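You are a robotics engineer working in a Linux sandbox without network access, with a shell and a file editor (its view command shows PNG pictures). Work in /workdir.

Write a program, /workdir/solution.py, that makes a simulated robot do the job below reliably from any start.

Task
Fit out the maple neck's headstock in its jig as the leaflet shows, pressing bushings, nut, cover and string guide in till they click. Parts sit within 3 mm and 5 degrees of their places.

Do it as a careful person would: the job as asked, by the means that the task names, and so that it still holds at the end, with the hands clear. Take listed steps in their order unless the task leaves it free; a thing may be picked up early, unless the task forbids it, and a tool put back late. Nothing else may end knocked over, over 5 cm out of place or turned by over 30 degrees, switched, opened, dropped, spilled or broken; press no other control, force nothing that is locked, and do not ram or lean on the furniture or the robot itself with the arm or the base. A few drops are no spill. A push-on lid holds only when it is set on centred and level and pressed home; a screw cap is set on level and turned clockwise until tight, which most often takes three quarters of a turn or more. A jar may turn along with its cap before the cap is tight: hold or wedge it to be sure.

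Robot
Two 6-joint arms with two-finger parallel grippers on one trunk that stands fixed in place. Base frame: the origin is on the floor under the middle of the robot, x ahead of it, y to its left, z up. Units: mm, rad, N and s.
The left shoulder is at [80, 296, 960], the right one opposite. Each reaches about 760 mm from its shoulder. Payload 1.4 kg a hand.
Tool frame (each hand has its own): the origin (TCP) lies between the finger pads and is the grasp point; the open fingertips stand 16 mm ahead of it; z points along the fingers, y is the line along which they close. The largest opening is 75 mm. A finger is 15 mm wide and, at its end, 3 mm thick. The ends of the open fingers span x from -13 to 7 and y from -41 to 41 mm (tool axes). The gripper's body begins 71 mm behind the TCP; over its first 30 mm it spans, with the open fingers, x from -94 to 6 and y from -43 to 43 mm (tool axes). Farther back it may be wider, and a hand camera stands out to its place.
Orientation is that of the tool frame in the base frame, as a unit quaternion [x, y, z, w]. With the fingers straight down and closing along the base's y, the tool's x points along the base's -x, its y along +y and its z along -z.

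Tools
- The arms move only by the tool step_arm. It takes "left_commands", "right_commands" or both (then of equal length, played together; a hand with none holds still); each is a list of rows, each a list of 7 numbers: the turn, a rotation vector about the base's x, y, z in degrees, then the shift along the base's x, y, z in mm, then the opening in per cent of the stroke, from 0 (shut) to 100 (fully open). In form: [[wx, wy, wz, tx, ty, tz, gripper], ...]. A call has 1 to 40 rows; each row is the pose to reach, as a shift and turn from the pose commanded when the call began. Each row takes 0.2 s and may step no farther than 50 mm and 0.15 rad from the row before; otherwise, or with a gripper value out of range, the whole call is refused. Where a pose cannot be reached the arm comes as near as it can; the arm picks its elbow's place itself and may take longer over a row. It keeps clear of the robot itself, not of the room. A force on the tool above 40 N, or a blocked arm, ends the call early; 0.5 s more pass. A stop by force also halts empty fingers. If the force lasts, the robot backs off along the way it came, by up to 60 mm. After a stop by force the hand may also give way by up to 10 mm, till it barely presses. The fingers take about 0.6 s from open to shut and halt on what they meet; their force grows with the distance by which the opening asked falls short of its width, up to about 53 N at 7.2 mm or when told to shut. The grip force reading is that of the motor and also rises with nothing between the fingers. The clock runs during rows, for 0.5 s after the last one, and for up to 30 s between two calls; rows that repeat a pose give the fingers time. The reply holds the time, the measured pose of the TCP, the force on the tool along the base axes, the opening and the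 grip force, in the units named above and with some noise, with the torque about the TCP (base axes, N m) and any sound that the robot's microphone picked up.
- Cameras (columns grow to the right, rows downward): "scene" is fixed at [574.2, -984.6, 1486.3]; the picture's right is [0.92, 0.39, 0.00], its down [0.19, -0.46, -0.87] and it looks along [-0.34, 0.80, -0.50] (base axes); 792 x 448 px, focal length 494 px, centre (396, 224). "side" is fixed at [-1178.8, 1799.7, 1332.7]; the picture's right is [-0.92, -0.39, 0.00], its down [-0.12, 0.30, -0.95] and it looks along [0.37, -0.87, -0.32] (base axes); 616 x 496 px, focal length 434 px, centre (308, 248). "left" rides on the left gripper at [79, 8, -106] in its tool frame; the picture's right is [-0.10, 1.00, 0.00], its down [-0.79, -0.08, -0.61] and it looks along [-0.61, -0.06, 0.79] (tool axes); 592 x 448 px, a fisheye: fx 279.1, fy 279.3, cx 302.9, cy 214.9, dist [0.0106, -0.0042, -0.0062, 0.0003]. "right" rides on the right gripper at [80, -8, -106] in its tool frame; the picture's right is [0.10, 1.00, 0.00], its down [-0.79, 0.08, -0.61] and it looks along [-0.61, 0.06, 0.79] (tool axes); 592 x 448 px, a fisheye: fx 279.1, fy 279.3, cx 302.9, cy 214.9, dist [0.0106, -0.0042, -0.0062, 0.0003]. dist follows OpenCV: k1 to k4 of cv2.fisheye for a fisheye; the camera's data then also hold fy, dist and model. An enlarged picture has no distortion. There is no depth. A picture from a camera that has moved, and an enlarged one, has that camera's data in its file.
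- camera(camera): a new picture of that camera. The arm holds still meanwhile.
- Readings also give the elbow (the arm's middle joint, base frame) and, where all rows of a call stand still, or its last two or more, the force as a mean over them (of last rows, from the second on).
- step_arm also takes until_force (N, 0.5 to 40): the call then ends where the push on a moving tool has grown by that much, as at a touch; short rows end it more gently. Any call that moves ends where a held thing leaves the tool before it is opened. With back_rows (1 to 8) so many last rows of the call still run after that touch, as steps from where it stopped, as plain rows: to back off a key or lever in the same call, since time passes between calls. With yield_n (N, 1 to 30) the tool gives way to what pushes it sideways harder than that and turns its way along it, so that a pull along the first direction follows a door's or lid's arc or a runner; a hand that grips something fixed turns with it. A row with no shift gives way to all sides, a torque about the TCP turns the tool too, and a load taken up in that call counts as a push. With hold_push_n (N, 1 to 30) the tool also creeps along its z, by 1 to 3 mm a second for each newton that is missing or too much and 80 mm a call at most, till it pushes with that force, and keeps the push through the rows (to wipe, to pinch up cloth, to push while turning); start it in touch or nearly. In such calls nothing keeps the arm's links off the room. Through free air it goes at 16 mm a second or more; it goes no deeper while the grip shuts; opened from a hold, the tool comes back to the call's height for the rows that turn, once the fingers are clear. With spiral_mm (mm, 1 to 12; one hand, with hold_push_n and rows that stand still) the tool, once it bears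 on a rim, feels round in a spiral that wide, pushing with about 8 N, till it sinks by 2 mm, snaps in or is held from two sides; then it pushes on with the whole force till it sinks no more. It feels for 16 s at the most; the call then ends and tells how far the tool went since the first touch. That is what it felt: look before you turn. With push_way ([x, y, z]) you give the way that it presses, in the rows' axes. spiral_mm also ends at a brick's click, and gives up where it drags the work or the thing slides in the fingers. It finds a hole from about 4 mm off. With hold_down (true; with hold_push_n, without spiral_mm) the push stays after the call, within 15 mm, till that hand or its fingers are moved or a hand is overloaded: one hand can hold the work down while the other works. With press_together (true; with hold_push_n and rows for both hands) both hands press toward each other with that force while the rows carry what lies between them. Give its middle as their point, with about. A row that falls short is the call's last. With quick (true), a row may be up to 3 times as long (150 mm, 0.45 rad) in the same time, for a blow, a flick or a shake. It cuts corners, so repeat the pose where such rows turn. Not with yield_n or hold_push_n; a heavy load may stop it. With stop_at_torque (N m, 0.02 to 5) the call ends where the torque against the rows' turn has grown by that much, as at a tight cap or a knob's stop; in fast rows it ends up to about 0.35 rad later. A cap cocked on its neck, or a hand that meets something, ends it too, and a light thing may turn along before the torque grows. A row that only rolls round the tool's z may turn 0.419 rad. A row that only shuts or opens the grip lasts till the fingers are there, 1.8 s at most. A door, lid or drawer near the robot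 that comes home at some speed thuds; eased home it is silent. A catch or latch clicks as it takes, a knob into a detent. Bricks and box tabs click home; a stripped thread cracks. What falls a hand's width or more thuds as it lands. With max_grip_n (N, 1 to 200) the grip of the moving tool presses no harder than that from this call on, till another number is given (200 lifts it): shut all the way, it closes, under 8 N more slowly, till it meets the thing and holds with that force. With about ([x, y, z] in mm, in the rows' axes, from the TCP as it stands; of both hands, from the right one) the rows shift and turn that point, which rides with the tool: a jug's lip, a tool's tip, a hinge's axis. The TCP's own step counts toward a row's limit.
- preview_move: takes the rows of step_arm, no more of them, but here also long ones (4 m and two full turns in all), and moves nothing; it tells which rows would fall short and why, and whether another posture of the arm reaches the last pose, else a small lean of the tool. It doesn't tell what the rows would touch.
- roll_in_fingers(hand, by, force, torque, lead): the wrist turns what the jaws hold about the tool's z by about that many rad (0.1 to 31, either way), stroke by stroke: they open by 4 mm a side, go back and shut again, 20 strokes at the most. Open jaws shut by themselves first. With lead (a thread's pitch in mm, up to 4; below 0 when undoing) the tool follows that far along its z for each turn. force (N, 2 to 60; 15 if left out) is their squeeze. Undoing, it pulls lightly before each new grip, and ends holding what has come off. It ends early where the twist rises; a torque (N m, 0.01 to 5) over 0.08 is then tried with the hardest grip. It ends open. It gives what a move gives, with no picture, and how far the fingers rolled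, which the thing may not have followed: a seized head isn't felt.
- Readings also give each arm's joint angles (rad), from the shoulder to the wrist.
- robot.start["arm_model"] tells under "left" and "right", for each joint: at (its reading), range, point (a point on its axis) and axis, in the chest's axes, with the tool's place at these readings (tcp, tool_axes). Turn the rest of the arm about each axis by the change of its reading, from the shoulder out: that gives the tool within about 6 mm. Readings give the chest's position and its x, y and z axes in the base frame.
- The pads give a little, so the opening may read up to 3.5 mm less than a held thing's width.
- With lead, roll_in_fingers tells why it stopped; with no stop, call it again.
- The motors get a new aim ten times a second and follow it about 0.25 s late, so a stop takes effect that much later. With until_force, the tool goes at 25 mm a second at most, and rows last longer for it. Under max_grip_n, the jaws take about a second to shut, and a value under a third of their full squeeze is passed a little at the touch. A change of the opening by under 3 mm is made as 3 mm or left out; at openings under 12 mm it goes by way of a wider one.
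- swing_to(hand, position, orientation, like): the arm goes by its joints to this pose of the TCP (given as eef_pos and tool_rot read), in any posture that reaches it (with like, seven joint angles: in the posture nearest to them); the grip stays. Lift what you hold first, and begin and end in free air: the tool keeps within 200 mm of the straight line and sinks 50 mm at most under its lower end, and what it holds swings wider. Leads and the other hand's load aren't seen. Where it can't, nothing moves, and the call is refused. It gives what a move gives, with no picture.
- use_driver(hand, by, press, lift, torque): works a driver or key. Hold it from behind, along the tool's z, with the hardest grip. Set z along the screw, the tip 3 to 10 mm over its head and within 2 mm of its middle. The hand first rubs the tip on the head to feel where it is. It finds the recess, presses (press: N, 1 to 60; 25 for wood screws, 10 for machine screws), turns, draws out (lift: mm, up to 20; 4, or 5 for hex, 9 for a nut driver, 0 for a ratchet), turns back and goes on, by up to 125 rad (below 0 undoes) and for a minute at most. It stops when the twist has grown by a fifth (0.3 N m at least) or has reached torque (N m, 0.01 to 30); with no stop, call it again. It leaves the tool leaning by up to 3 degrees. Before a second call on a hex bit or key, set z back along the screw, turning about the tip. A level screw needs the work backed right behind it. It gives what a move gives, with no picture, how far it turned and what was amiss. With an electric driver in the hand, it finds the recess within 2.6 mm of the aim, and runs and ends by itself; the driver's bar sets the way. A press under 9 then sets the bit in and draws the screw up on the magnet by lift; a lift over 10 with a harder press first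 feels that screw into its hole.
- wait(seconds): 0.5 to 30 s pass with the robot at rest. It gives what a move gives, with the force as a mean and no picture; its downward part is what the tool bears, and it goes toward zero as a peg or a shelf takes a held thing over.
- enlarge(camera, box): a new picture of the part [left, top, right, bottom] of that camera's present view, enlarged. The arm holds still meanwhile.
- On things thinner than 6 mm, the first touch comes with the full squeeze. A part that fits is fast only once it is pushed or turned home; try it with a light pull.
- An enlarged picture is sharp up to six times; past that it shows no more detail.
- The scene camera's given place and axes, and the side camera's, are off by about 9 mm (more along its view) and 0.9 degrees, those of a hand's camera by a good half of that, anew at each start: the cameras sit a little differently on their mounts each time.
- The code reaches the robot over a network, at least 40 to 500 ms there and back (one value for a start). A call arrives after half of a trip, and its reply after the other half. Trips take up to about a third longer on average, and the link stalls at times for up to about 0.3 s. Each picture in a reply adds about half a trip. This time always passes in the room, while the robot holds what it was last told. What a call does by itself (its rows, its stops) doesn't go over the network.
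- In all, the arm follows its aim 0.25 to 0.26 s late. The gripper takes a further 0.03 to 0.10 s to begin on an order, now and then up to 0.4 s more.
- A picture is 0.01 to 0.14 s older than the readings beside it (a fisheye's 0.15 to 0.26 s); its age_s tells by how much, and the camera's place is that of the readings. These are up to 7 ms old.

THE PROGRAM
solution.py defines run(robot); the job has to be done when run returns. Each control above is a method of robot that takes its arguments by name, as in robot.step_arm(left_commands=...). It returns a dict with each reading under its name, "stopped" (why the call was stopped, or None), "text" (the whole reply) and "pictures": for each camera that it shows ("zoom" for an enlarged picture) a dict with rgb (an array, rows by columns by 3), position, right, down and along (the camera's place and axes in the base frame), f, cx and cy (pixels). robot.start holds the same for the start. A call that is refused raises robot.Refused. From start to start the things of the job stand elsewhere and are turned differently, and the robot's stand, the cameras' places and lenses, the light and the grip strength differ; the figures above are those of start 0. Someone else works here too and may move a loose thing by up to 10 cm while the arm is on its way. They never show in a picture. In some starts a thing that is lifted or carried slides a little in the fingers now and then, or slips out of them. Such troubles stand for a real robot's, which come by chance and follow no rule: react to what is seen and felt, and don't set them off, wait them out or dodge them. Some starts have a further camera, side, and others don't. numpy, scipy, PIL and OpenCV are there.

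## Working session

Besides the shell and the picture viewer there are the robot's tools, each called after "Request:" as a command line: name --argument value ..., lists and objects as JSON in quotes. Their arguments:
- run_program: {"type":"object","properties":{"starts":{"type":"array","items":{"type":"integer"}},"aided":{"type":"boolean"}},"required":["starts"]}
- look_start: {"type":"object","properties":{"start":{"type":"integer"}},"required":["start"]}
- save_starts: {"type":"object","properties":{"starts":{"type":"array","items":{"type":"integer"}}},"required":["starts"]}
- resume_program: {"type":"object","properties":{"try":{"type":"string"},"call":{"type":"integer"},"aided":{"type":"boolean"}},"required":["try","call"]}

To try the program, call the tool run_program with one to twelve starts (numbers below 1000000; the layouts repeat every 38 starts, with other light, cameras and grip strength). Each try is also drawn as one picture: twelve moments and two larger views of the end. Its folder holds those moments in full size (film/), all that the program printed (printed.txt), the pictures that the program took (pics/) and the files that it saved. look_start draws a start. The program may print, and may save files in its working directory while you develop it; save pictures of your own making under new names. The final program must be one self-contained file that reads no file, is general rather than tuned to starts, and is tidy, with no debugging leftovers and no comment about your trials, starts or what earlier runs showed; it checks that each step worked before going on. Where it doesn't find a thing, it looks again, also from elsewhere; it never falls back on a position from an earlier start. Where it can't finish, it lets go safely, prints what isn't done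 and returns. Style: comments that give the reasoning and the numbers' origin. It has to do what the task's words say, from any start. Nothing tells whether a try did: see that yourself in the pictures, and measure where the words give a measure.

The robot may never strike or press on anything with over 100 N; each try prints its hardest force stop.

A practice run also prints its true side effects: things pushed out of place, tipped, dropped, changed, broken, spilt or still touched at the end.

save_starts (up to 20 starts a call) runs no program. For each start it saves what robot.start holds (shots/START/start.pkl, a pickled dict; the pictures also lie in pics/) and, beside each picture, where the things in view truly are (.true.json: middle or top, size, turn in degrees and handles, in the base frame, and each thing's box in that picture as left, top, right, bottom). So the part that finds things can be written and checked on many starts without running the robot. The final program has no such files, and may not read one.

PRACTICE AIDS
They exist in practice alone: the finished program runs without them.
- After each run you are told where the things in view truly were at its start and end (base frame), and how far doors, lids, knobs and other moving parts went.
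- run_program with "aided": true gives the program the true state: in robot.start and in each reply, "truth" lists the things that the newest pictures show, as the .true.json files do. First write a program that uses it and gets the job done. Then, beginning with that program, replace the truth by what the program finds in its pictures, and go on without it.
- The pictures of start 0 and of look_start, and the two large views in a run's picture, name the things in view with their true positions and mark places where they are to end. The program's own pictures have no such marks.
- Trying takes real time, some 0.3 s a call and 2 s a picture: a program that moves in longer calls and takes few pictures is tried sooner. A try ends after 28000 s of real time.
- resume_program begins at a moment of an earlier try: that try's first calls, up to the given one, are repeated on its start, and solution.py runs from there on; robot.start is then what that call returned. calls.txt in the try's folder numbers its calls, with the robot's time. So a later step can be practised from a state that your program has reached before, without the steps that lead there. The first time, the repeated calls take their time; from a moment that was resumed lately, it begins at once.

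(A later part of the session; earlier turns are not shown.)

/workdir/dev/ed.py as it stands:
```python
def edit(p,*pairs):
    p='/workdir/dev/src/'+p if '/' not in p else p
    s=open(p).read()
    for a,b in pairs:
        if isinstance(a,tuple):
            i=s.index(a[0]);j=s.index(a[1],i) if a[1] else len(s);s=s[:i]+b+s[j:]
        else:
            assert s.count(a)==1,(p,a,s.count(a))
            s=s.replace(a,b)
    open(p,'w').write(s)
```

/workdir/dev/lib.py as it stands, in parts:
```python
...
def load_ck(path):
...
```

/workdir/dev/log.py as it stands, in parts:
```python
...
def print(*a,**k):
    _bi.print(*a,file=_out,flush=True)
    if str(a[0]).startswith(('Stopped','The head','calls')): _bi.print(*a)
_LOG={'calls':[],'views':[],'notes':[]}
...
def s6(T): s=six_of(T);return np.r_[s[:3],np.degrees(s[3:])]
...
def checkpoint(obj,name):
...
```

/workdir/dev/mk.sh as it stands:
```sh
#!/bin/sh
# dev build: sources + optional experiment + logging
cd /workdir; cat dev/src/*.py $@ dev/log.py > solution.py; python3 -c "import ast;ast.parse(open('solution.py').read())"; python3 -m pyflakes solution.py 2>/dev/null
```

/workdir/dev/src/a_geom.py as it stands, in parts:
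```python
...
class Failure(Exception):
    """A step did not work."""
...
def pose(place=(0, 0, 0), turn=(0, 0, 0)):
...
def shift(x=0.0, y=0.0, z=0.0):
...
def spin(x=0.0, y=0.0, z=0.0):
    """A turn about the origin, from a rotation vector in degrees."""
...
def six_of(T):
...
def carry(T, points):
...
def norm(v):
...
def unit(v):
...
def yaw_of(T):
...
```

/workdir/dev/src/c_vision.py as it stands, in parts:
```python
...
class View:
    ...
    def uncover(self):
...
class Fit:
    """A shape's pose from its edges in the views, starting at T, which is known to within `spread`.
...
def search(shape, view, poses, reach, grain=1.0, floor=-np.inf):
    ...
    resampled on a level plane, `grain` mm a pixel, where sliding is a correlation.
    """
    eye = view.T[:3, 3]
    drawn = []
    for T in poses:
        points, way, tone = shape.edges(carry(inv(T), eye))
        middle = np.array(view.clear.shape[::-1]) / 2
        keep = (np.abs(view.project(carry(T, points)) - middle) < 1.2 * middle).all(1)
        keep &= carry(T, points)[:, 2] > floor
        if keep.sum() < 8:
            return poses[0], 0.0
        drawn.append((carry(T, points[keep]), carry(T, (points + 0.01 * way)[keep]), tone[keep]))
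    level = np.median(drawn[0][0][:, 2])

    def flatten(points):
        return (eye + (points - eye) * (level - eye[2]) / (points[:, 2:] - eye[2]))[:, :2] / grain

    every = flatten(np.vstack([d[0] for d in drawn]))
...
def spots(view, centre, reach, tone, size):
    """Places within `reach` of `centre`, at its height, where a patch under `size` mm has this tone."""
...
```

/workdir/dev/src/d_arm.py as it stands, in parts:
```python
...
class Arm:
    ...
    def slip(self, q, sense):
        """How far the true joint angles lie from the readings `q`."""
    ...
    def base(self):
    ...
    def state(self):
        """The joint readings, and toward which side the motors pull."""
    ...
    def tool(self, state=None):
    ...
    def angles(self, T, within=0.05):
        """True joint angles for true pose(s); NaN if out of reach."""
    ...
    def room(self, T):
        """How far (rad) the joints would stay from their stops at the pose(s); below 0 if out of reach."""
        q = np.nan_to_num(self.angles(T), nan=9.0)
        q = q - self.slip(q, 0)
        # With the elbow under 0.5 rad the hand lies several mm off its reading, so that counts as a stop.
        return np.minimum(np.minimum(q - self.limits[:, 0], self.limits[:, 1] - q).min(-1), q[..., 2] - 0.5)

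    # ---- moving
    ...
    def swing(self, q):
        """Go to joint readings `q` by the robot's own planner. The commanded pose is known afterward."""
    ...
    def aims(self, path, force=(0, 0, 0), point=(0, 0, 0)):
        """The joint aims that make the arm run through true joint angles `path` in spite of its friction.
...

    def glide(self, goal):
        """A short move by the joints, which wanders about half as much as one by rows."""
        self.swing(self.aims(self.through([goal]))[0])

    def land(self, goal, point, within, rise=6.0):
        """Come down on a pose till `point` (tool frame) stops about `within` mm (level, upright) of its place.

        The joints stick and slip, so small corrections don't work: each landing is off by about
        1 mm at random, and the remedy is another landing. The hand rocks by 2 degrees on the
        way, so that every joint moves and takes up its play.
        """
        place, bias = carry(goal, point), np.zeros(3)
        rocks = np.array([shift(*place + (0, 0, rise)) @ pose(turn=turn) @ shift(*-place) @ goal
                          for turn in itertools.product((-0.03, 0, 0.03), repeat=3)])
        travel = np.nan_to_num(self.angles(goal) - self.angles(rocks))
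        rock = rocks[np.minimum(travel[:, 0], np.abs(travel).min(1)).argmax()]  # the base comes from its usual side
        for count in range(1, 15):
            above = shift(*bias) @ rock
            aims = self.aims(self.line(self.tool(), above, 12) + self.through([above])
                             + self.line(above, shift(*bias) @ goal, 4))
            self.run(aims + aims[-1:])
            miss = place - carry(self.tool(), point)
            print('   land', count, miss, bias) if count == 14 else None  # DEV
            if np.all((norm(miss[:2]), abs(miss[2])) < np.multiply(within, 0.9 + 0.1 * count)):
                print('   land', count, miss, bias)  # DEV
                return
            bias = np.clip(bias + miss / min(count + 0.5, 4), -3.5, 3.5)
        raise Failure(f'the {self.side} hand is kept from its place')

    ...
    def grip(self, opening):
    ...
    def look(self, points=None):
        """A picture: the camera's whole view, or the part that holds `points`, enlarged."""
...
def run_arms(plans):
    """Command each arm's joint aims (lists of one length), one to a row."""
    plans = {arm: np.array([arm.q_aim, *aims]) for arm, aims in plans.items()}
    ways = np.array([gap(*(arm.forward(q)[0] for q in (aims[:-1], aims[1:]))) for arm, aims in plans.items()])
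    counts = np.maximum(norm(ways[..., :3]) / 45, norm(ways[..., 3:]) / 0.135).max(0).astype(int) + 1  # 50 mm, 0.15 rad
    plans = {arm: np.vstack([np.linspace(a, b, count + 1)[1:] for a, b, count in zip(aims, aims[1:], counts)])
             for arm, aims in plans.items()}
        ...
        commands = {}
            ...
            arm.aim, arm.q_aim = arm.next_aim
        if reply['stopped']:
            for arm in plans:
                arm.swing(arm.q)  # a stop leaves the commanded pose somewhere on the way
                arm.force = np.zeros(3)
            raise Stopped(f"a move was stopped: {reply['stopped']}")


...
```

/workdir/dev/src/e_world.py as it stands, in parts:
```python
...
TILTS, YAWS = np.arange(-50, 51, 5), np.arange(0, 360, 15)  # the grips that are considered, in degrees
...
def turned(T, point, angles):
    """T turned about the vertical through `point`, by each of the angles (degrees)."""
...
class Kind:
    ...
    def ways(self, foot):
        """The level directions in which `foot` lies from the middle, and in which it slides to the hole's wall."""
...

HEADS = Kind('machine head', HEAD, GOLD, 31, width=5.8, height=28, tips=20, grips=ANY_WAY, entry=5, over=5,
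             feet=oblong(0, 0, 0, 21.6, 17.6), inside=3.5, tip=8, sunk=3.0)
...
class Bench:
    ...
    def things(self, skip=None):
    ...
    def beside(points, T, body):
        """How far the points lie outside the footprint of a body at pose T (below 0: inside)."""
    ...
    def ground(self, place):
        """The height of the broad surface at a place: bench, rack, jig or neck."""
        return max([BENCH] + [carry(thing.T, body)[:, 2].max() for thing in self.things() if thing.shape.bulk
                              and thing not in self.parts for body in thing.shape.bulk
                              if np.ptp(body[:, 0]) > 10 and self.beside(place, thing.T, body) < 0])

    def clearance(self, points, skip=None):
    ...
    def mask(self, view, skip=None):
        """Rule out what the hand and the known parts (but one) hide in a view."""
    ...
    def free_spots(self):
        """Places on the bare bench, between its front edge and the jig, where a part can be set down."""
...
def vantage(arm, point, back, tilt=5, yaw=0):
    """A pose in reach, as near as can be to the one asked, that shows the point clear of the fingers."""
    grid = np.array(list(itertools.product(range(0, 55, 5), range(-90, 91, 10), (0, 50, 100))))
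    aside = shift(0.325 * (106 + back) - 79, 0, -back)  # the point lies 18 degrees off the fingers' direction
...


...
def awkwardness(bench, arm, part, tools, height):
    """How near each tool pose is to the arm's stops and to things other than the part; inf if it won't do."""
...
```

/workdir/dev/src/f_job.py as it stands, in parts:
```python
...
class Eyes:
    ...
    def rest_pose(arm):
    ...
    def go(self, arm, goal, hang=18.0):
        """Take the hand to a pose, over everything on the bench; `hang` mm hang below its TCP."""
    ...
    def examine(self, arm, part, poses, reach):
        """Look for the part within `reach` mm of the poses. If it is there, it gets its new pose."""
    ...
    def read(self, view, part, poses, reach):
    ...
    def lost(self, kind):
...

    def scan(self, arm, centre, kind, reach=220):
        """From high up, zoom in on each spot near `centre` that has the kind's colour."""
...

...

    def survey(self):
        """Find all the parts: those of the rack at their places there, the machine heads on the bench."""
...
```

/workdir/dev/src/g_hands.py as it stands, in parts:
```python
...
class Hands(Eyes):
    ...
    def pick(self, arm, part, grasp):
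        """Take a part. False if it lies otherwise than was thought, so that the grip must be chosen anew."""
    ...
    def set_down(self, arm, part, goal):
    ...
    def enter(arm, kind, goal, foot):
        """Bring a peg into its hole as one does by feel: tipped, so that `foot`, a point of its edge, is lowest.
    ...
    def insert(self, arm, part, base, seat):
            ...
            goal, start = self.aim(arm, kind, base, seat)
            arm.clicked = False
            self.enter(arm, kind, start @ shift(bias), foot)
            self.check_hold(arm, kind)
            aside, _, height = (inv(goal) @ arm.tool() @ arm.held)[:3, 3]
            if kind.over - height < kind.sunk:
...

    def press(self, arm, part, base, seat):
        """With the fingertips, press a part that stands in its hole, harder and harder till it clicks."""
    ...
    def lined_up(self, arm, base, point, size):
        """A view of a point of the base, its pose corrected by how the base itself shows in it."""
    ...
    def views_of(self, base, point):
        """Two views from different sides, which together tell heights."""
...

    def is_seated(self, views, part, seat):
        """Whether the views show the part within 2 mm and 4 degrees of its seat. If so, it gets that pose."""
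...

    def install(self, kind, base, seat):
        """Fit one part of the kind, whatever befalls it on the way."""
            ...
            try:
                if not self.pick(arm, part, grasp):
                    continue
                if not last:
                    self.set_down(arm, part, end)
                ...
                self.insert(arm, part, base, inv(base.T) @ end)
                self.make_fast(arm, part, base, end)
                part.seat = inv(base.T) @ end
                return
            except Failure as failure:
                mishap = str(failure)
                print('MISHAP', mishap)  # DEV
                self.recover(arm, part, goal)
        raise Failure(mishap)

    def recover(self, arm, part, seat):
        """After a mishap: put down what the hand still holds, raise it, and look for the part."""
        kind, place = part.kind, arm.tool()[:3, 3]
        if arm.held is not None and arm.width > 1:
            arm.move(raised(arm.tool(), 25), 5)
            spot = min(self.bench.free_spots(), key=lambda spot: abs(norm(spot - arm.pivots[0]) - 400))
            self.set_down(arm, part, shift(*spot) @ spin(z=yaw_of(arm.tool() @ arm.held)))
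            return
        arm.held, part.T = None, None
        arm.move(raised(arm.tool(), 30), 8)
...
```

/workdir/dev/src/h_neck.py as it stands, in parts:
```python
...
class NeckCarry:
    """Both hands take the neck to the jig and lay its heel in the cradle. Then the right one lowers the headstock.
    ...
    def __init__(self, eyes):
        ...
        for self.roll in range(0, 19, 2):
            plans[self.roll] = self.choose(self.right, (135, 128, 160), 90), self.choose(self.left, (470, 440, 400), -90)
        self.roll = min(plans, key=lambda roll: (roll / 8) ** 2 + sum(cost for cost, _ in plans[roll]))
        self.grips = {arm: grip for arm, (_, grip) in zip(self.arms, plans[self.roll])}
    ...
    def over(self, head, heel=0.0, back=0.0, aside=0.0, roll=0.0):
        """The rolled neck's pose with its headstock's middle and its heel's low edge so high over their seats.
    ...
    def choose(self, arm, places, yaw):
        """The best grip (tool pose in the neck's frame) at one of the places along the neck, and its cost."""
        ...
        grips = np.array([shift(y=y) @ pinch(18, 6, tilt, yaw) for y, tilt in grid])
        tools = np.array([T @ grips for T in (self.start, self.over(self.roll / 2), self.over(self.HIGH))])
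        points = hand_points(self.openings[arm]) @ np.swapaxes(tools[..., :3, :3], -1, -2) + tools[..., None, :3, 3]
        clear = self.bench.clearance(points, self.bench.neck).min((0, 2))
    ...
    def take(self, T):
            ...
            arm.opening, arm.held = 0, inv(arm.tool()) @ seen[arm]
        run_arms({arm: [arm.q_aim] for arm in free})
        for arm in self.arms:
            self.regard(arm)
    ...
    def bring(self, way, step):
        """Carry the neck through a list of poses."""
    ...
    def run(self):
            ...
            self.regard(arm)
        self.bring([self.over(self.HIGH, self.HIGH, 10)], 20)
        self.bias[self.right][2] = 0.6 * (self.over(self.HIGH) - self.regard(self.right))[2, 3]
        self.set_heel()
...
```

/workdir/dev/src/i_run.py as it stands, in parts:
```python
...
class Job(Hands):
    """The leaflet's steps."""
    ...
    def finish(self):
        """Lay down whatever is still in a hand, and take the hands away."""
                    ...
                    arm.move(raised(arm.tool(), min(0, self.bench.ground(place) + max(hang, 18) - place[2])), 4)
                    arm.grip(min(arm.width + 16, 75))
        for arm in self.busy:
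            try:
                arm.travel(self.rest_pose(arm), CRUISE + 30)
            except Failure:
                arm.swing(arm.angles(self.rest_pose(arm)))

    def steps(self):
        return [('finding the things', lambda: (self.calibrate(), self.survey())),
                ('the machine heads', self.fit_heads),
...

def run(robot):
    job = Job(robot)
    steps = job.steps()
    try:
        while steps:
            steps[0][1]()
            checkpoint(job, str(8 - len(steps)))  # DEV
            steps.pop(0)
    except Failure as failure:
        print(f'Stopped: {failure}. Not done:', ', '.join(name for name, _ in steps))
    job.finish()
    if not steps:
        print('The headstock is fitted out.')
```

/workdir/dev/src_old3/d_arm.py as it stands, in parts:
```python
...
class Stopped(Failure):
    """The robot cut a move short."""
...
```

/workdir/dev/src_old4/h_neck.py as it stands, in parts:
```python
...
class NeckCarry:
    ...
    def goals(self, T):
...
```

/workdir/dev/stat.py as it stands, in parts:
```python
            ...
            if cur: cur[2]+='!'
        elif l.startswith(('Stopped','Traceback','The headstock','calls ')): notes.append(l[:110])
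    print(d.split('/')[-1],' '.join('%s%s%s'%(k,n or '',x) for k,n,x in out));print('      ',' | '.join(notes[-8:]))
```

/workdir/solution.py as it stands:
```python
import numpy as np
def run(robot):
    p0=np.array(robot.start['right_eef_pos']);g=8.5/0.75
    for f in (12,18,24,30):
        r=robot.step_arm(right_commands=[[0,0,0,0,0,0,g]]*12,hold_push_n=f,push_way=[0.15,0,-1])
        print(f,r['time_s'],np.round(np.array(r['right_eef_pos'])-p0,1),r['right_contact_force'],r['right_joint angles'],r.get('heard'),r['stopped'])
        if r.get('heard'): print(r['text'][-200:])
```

View /workdir/v/a.png

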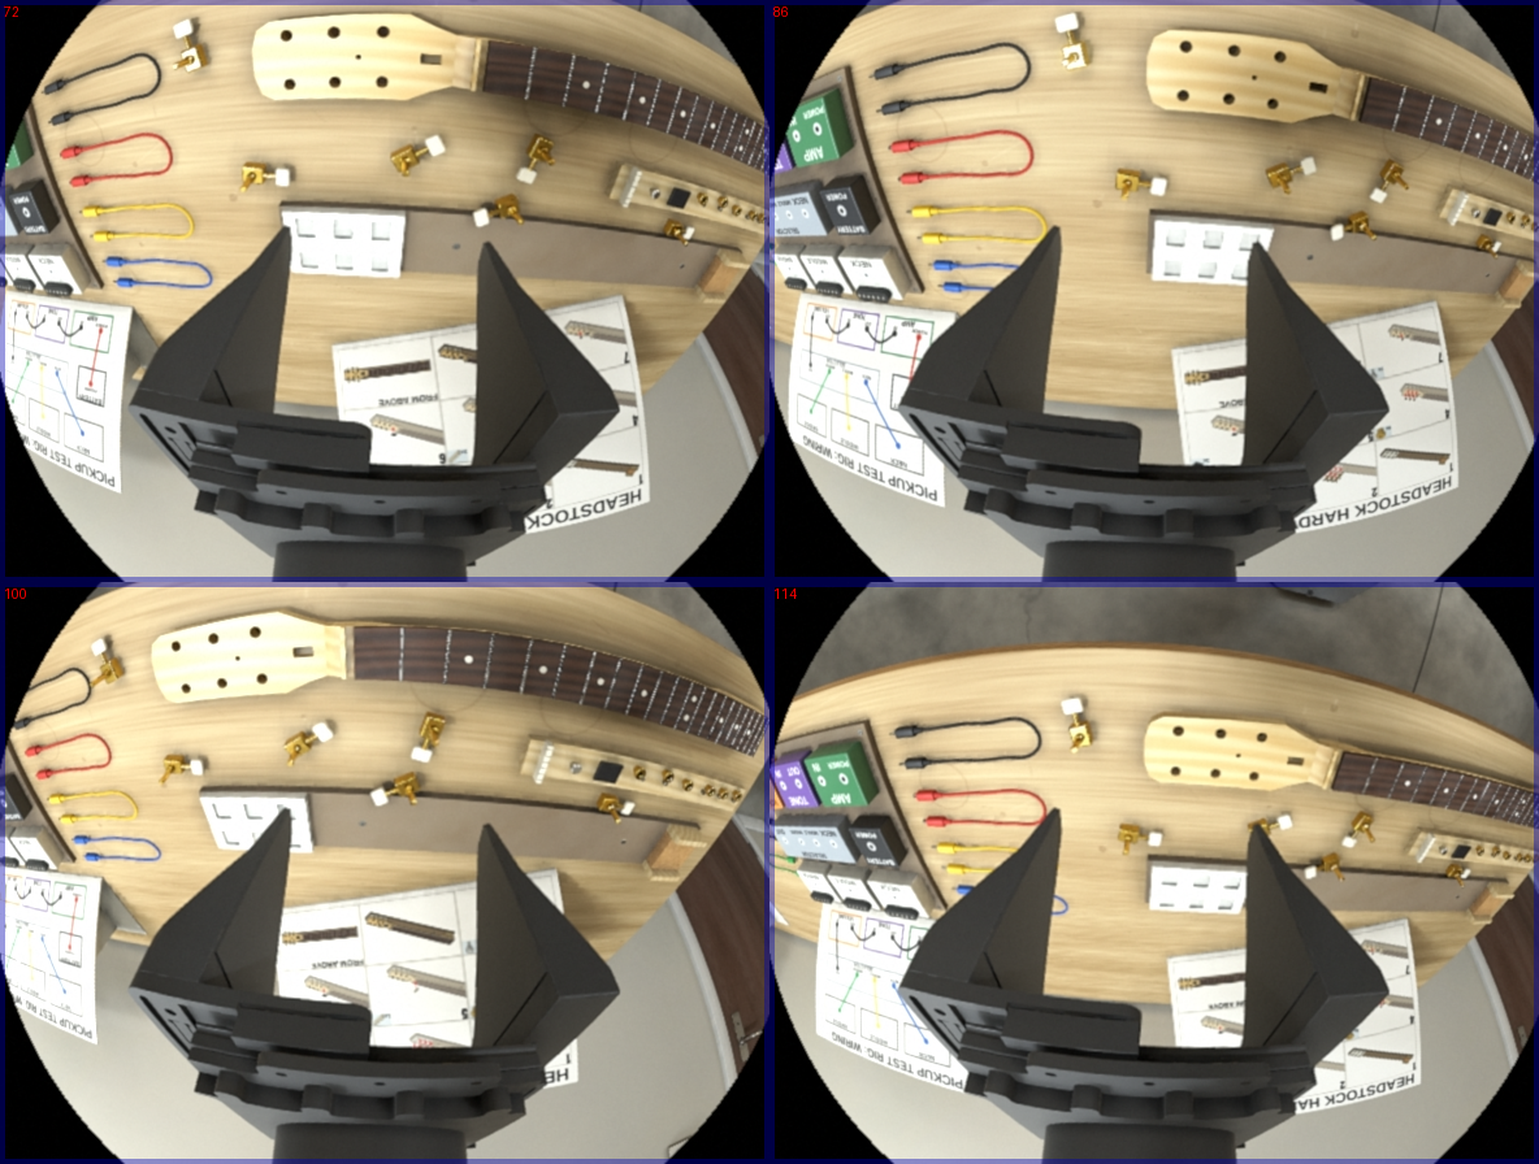

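```bash
cd /workdir && cat > /tmp/e.py <<'E'
exec(open('/workdir/dev/ed.py').read())
edit('d_arm.py',
("""        # With the elbow under 0.5 rad the hand lies several mm off its reading, so that counts as a stop.
        return np.minimum(np.minimum(q - self.limits[:, 0], self.limits[:, 1] - q).min(-1), q[..., 2] - 0.5)
""","""        # Two more things count as stops. With the elbow under 0.5 rad the hand lies several mm off its
        # reading. With the wrist within 175 mm of the arm's base, the camera may meet that base.
        wrist = norm((T @ (0, 0, -115, 1))[..., :2] - self.pivots[0, :2])
        return np.min([*np.moveaxis(np.minimum(q - self.limits[:, 0], self.limits[:, 1] - q), -1, 0),
                       q[..., 2] - 0.5, (wrist - 175) / 100], 0)
"""),
(("    def glide(self, goal):","    def land("),""),
("""    counts = np.maximum(norm(ways[..., :3]) / 45, norm(ways[..., 3:]) / 0.135).max(0).astype(int) + 1  # 50 mm, 0.15 rad
""","""    turns = np.array([np.abs(np.diff(aims, axis=0)).max(1) for aims in plans.values()])
    # A row may step 50 mm and 0.15 rad.
    counts = np.max([norm(ways[..., :3]) / 45, norm(ways[..., 3:]) / 0.135, turns / 0.25], (0, 1)).astype(int) + 1
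"""),
("""        if reply['stopped']:
            for arm in plans:
                arm.swing(arm.q)  # a stop leaves the commanded pose somewhere on the way
                arm.force = np.zeros(3)
            raise Stopped(f"a move was stopped: {reply['stopped']}")
""","""        if reply['stopped'] or 'out of reach' in reply['text']:
            for arm in plans:
                arm.swing(arm.aims([arm.q + arm.slip(*arm.state())])[0])  # the commanded pose was left somewhere on the way
            raise Stopped(f"a move was stopped: {reply['stopped'] or 'out of reach'}")
"""))
edit('e_world.py',
("height=28, tips=20,","height=30, tips=22.5,"),
("itertools.product(range(0, 55, 5), range(-90, 91, 10), (0, 50, 100))","itertools.product(range(-20, 55, 5), range(-90, 91, 10), (-40, 0, 50, 100))"),
("""        return max([BENCH] + [carry(thing.T, body)[:, 2].max() for thing in self.things() if thing.shape.bulk
                              and thing not in self.parts for body in thing.shape.bulk
                              if np.ptp(body[:, 0]) > 10 and self.beside(place, thing.T, body) < 0])
""","""        return max([BENCH] + [carry(thing.T, body)[:, 2].max() for thing in self.things() if thing not in self.parts
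                              for body in thing.shape.bulk  # neither the rack's pins nor the leaflet bear anything
                              if 10 < np.ptp(body[:, 0]) < 100 and self.beside(place, thing.T, body) < 0])
"""))
edit('c_vision.py',
("""        keep &= carry(T, points)[:, 2] > floor
""","""        keep &= (carry(T, points)[:, 2] > floor) & (unit(eye - carry(T, points))[:, 2] > 0.15)  # not seen edge-on
"""))
edit('f_job.py',
(("    def scan(self","    def survey("),'''    def scan(self, arm, centre, kind, duds):
        """From high up, zoom in on each spot near `centre` that has the kind's colour. `duds` have been tried in vain."""
        bench = self.bench
        self.go(arm, vantage(arm, centre, 220))
        places = spots(bench.mask(arm.look()), centre + (0, 0, 12), 240, kind.tone, kind.size)
        print('scan', arm.side, centre, len(places))  # DEV
        for place in places[:10]:
            known = any(norm(part.T[:2, 3] - place[:2]) < 22 for part in bench.parts if part.T is not None)
            if self.lost(kind) and not known and sum(norm(dud - place) < 15 for dud in duds) < 2:
                T = shift(*place[:2], bench.ground(place))
                if not self.examine(arm, self.lost(kind)[0], turned(T, place, [0] if kind.round else range(0, 360, 10)), 20):
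                    duds.append(place)

    def hunt(self, kind, near):
        """Search the bench for the lost parts of a kind, beginning near a place and in the strip before the jig."""
        strips = [carry(self.bench.jig.T, [(x, y, 0) for y in (-60, 140, 340, 540)]) for x in (-100, -210, 10)]
        duds = []
        for centre in [near, *(centre for strip in strips for centre in strip[np.argsort(norm(strip - near))])]:
            if self.lost(kind):
                self.scan(min(self.arms, key=lambda arm: norm(centre - arm.pivots[0])), np.r_[centre[:2], BENCH], kind, duds)

'''))
edit('h_neck.py',
("""            plans[self.roll] = self.choose(self.right, (135, 128, 160), 90), self.choose(self.left, (470, 440, 400), -90)
""","""            plans[self.roll] = self.choose(self.right, (135, 128, 160), 90), self.choose(self.left, (480, 440, 400), -90)
"""),
("""        tools = np.array([T @ grips for T in (self.start, self.over(self.roll / 2), self.over(self.HIGH))])
""","""        stations = self.start, self.over(self.HIGH, 26, 10, 9, 8), self.over(self.HIGH if arm is self.left else self.roll / 2)
        tools = np.array([T @ grips for T in stations])
"""),
("""        self.bring([self.over(self.HIGH, self.HIGH, 10)], 20)
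""","""        self.bring([self.over(self.HIGH, 30, 10)], 20)
"""))
edit('g_hands.py',
(("    def is_seated(","    def install("),'''    def is_seated(self, views, part, seat, within=2.0):
        """Whether the views show the part `within` so many mm and 4 degrees of its seat. If so, it gets that pose."""
        kind = part.kind
        for view in views:
            view.uncover()
            self.bench.mask(view, part)
        spread = (0.7, 0.7, 0.3 * len(views) ** 2, 0.015, 0.015, 0.001 if kind.round else 0.03)
        fit = Fit(kind.shape, views, seat, spread, 1.5, seat[2, 3] + kind.entry + 0.7)
        off = six_of(inv(seat) @ fit.T)
        print('   seated', kind.name, s6(inv(seat) @ fit.T), '%.2f %d' % (fit.support, fit.count))  # DEV
        if fit.support > 0.55 and norm(off[:2]) < 2 and abs(off[2]) < within and norm(off[3:]) < 0.07:
            part.T = seat @ shift(*off[:2])
            return True
        return False

    def make_fast(self, arm, part, base, seat):
        """Press a part that stands in its seat home, if it is of that kind, and check that it is there."""
        kind, point = part.kind, (inv(base.T) @ seat)[:3, 3]
        for _ in range(5):
            if kind.press is not None and not arm.clicked:
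                with contextlib.suppress(Stopped):
                    self.press(arm, part, base, seat)
        part.T = seat
        seen = self.is_seated([self.lined_up(arm, base, point, 48)], part, seat)
        if not (seen if kind.press is None else arm.clicked):
            if not self.is_seated(self.views_of(base, point), part, seat, 2.0 if kind.press is None else 0.6):
                raise Failure(f'the {kind.name} is not home')

'''),
("""            try:
                if not self.pick(arm, part, grasp):
""","""            arm.clicked = False
            try:
                if not self.pick(arm, part, grasp):
"""),
("""                self.make_fast(arm, part, base, end)
                part.seat = inv(base.T) @ end
                return
            except Failure as failure:
                mishap = str(failure)
                print('MISHAP', mishap)  # DEV
                self.recover(arm, part, goal)
""","""                self.make_fast(arm, part, base, end)
            except Failure as failure:
                mishap = str(failure)
                print('MISHAP', mishap)  # DEV
                if not arm.clicked:
                    self.recover(arm, part, goal)
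                    continue
                arm.grip(kind.opening)  # what has clicked is fast: pulling at it would lift the neck
                arm.held, part.T = None, end
            part.seat = inv(base.T) @ end
            return
"""),
("""            arm.clicked = False
            self.enter(""","""            self.enter("""),
("""            spot = min(self.bench.free_spots(), key=lambda spot: abs(norm(spot - arm.pivots[0]) - 400))
            self.set_down(arm, part, shift(*spot) @ spin(z=yaw_of(arm.tool() @ arm.held)))
            return
""","""            goals = np.array([shift(*spot) @ spin(z=yaw) for spot in self.bench.free_spots() for yaw in YAWS])
            cost = awkwardness(self.bench, arm, part, goals @ inv(arm.held), BENCH) + norm(goals[:, :3, 3] - place) / 500
            return self.set_down(arm, part, goals[cost.argmin()])
"""))
edit('i_run.py',
(("def run(robot):",None),'''def run(robot):
    job = Job(robot)
    steps, setbacks = job.steps(), 0
    while steps and setbacks < 4:  # a step that is begun again leaves alone what it has done
        try:
            steps[0][1]()
            checkpoint(job, str(8 - len(steps)))  # DEV
            steps.pop(0)
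        except (Failure, ArithmeticError, ValueError, cv2.error) as failure:
            print(f'Trouble with {steps[0][0]}: {failure}.')
            __import__('traceback').print_exc(file=_out)  # DEV
            setbacks += 1
            job.finish()
    job.finish()
    print('Not done: ' + ', '.join(name for name, _ in steps) if steps else 'The headstock is fitted out.')
'''),
("""                    arm.grip(min(arm.width + 16, 75))
""","""                    arm.grip(min(arm.width + 16, 75))
                    arm.held = None
"""),
("""                arm.swing(arm.angles(self.rest_pose(arm)))

    def steps""","""                arm.swing(arm.angles(self.rest_pose(arm)))
        self.busy = []

    def steps"""))
edit('/workdir/dev/log.py',("('Stopped','The head','calls')","('Trouble','Not done','The head','calls')"))
edit('/workdir/dev/stat.py',("('Stopped','Traceback',","('Stopped','Trouble','Not done','Traceback',"))
E
python3 /tmp/e.py; sed -i "s/self.take(T)\n            top/XX/" dev/src/h_neck.py; python3 - <<'E'
exec(open('/workdir/dev/ed.py').read())
edit('h_neck.py',("""        run_arms({arm: [arm.q_aim] for arm in free})
        for arm in self.arms:""","""        if free:
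            run_arms({arm: [arm.q_aim] for arm in free})
        for arm in self.arms:"""))
E
cat > /tmp/t.py <<'E'
exec(open('dev/lib.py').read())
import glob
for f in sorted(glob.glob('runs/042*/ck_2.pkl')+glob.glob('runs/036*/ck_2.pkl')):
    try: job=load_ck(f)
    except Exception as e: print(f,e);continue
    print(f,job.bench.jig.T[:2,3]);c=NeckCarry(job)
    print('    elbow',[arm.angles(c.over(c.HIGH,26,10,9,8)@c.grips[arm])[2].round(2) for arm in job.arms])
E
python3 /tmp/t.py; sh dev/mk.sh
```

```text
runs/036_start0/ck_2.pkl [ 613.18 -143.62]
neck grip right roll 14 y 128 tilt 40 room 0.15
neck grip left roll 14 y 481 tilt 0 room 0.48
    elbow [np.float64(0.6), np.float64(0.98)]
runs/036_start1/ck_2.pkl [ 565.37 -301.22]
neck grip right roll 2 y 127 tilt 5 room 0.05
neck grip left roll 2 y 481 tilt 0 room 0.20
    elbow [np.float64(0.88), np.float64(0.85)]
runs/036_start2/ck_2.pkl [ 630.28 -236.65]
neck grip right roll 14 y 128 tilt 40 room 0.25
neck grip left roll 14 y 481 tilt 0 room 0.42
    elbow [np.float64(0.68), np.float64(0.73)]
runs/036_start3/ck_2.pkl [ 616.16 -249.73]
neck grip right roll 12 y 135 tilt 35 room 0.27
neck grip left roll 12 y 481 tilt 10 room 0.41
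    elbow [np.float64(0.7), np.float64(0.73)]
runs/036_start4/ck_2.pkl [ 571.76 -216.01]
neck grip right roll 2 y 135 tilt 30 room 0.04
neck grip left roll 2 y 481 tilt 5 room 0.21
    elbow [np.float64(0.88), np.float64(0.91)]
runs/036_start6/ck_2.pkl [ 620.94 -204.79]
neck grip right roll 14 y 135 tilt 40 room 0.26
neck grip left roll 14 y 481 tilt 0 room 0.41
    elbow [np.float64(0.71), np.float64(0.74)]
runs/036_start7/ck_2.pkl [ 583.94 -248.88]
neck grip right roll 4 y 127 tilt 25 room 0.07
neck grip left roll 4 y 481 tilt 0 room 0.31
    elbow [np.float64(0.79), np.float64(0.86)]
runs/036_start8/ck_2.pkl [ 460.71 -304.51]
neck grip right roll 0 y 134 tilt 0 room 0.62
neck grip left roll 0 y 481 tilt 0 room 0.72
    elbow [np.float64(1.58), np.float64(1.6)]
runs/042_start10/ck_2.pkl [ 567.19 -199.92]
neck grip right roll 2 y 135 tilt 30 room 0.05
neck grip left roll 2 y 481 tilt 0 room 0.42
    elbow [np.float64(0.89), np.float64(1.06)]
runs/042_start13/ck_2.pkl [ 622.09 -288.27]
neck grip right roll 12 y 128 tilt 35 room 0.28
neck grip left roll 12 y 481 tilt 15 room 0.40
    elbow [np.float64(0.69), np.float64(0.7)]
runs/042_start14/ck_2.pkl [ 615.   -267.45]
neck grip right roll 14 y 127 tilt 20 room 0.26
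neck grip left roll 14 y 481 tilt 15 room 0.38
    elbow [np.float64(0.68), np.float64(0.7)]
runs/042_start17/ck_2.pkl [ 617.81 -301.78]
neck grip right roll 12 y 127 tilt 25 room 0.29
neck grip left roll 12 y 481 tilt 25 room 0.39
    elbow [np.float64(0.71), np.float64(0.69)]
runs/042_start2/ck_2.pkl [ 630.39 -236.02]
neck grip right roll 14 y 128 tilt 40 room 0.24
neck grip left roll 14 y 481 tilt 0 room 0.42
    elbow [np.float64(0.67), np.float64(0.73)]
runs/042_start3/ck_2.pkl [ 615.39 -249.75]
neck grip right roll 10 y 128 tilt 40 room 0.22
neck grip left roll 10 y 481 tilt 25 room 0.37
    elbow [np.float64(0.65), np.float64(0.68)]
```

```bash
cd /workdir && python3 - <<'E'
exec(open('/workdir/dev/ed.py').read())
edit('h_neck.py',("""        stations = self.start, self.over(self.HIGH, 26, 10, 9, 8), self.over(self.HIGH if arm is self.left else self.roll / 2)
""","""        stations = self.start, self.over(self.HIGH, 30, 10), self.over(self.HIGH), self.over(self.roll / 2)
"""))
E
python3 /tmp/t.py | paste - - - - | sed 's/neck grip//g; s/np.float64//g; s/runs.//' ; sh dev/mk.sh
```

```text
036_start0/ck_2.pkl [ 613.18 -143.62]	 right roll 16 y 128 tilt 40 room 0.28	 left roll 16 y 481 tilt 0 room 0.48	    elbow [(0.74), (1.07)]
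036_start1/ck_2.pkl [ 565.37 -301.22]	 right roll 2 y 127 tilt 20 room 0.32	 left roll 2 y 481 tilt 10 room 0.36	    elbow [(1.05), (0.99)]
036_start2/ck_2.pkl [ 630.28 -236.65]	 right roll 14 y 128 tilt 40 room 0.25	 left roll 14 y 481 tilt 0 room 0.42	    elbow [(0.68), (0.73)]
036_start3/ck_2.pkl [ 616.16 -249.73]	 right roll 12 y 128 tilt 35 room 0.29	 left roll 12 y 481 tilt 5 room 0.36	    elbow [(0.71), (0.67)]
036_start4/ck_2.pkl [ 571.76 -216.01]	 right roll 4 y 128 tilt 35 room 0.35	 left roll 4 y 481 tilt 0 room 0.32	    elbow [(0.99), (0.88)]
036_start6/ck_2.pkl [ 620.94 -204.79]	 right roll 14 y 128 tilt 40 room 0.29	 left roll 14 y 481 tilt 0 room 0.41	    elbow [(0.74), (0.74)]
036_start7/ck_2.pkl [ 583.94 -248.88]	 right roll 4 y 135 tilt 40 room 0.31	 left roll 4 y 481 tilt 0 room 0.31	    elbow [(0.95), (0.86)]
036_start8/ck_2.pkl [ 460.71 -304.51]	 right roll 0 y 134 tilt 0 room 0.62	 left roll 0 y 481 tilt 0 room 0.72	    elbow [(1.58), (1.6)]
042_start10/ck_2.pkl [ 567.19 -199.92]	 right roll 2 y 128 tilt 40 room 0.33	 left roll 2 y 481 tilt 0 room 0.42	    elbow [(1.06), (1.06)]
042_start13/ck_2.pkl [ 622.09 -288.27]	 right roll 12 y 128 tilt 35 room 0.28	 left roll 12 y 481 tilt 10 room 0.35	    elbow [(0.69), (0.62)]
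042_start14/ck_2.pkl [ 615.   -267.45]	 right roll 12 y 135 tilt 35 room 0.31	 left roll 12 y 481 tilt 20 room 0.29	    elbow [(0.76), (0.56)]
042_start17/ck_2.pkl [ 617.81 -301.78]	 right roll 12 y 127 tilt 25 room 0.29	 left roll 12 y 481 tilt 15 room 0.30	    elbow [(0.71), (0.55)]
042_start2/ck_2.pkl [ 630.39 -236.02]	 right roll 14 y 128 tilt 40 room 0.24	 left roll 14 y 481 tilt 0 room 0.42	    elbow [(0.67), (0.73)]
042_start3/ck_2.pkl [ 615.39 -249.75]	 right roll 12 y 128 tilt 35 room 0.30	 left roll 12 y 481 tilt 5 room 0.36	    elbow [(0.73), (0.67)]
```

```bash
cd /workdir && sed -i 's/stations = self.start, self.over(self.HIGH, 30, 10), /stations = self.start, self.over(self.HIGH, 30, 10, 9), /' dev/src/h_neck.py && sh dev/mk.sh
```

```text
(no output)
```

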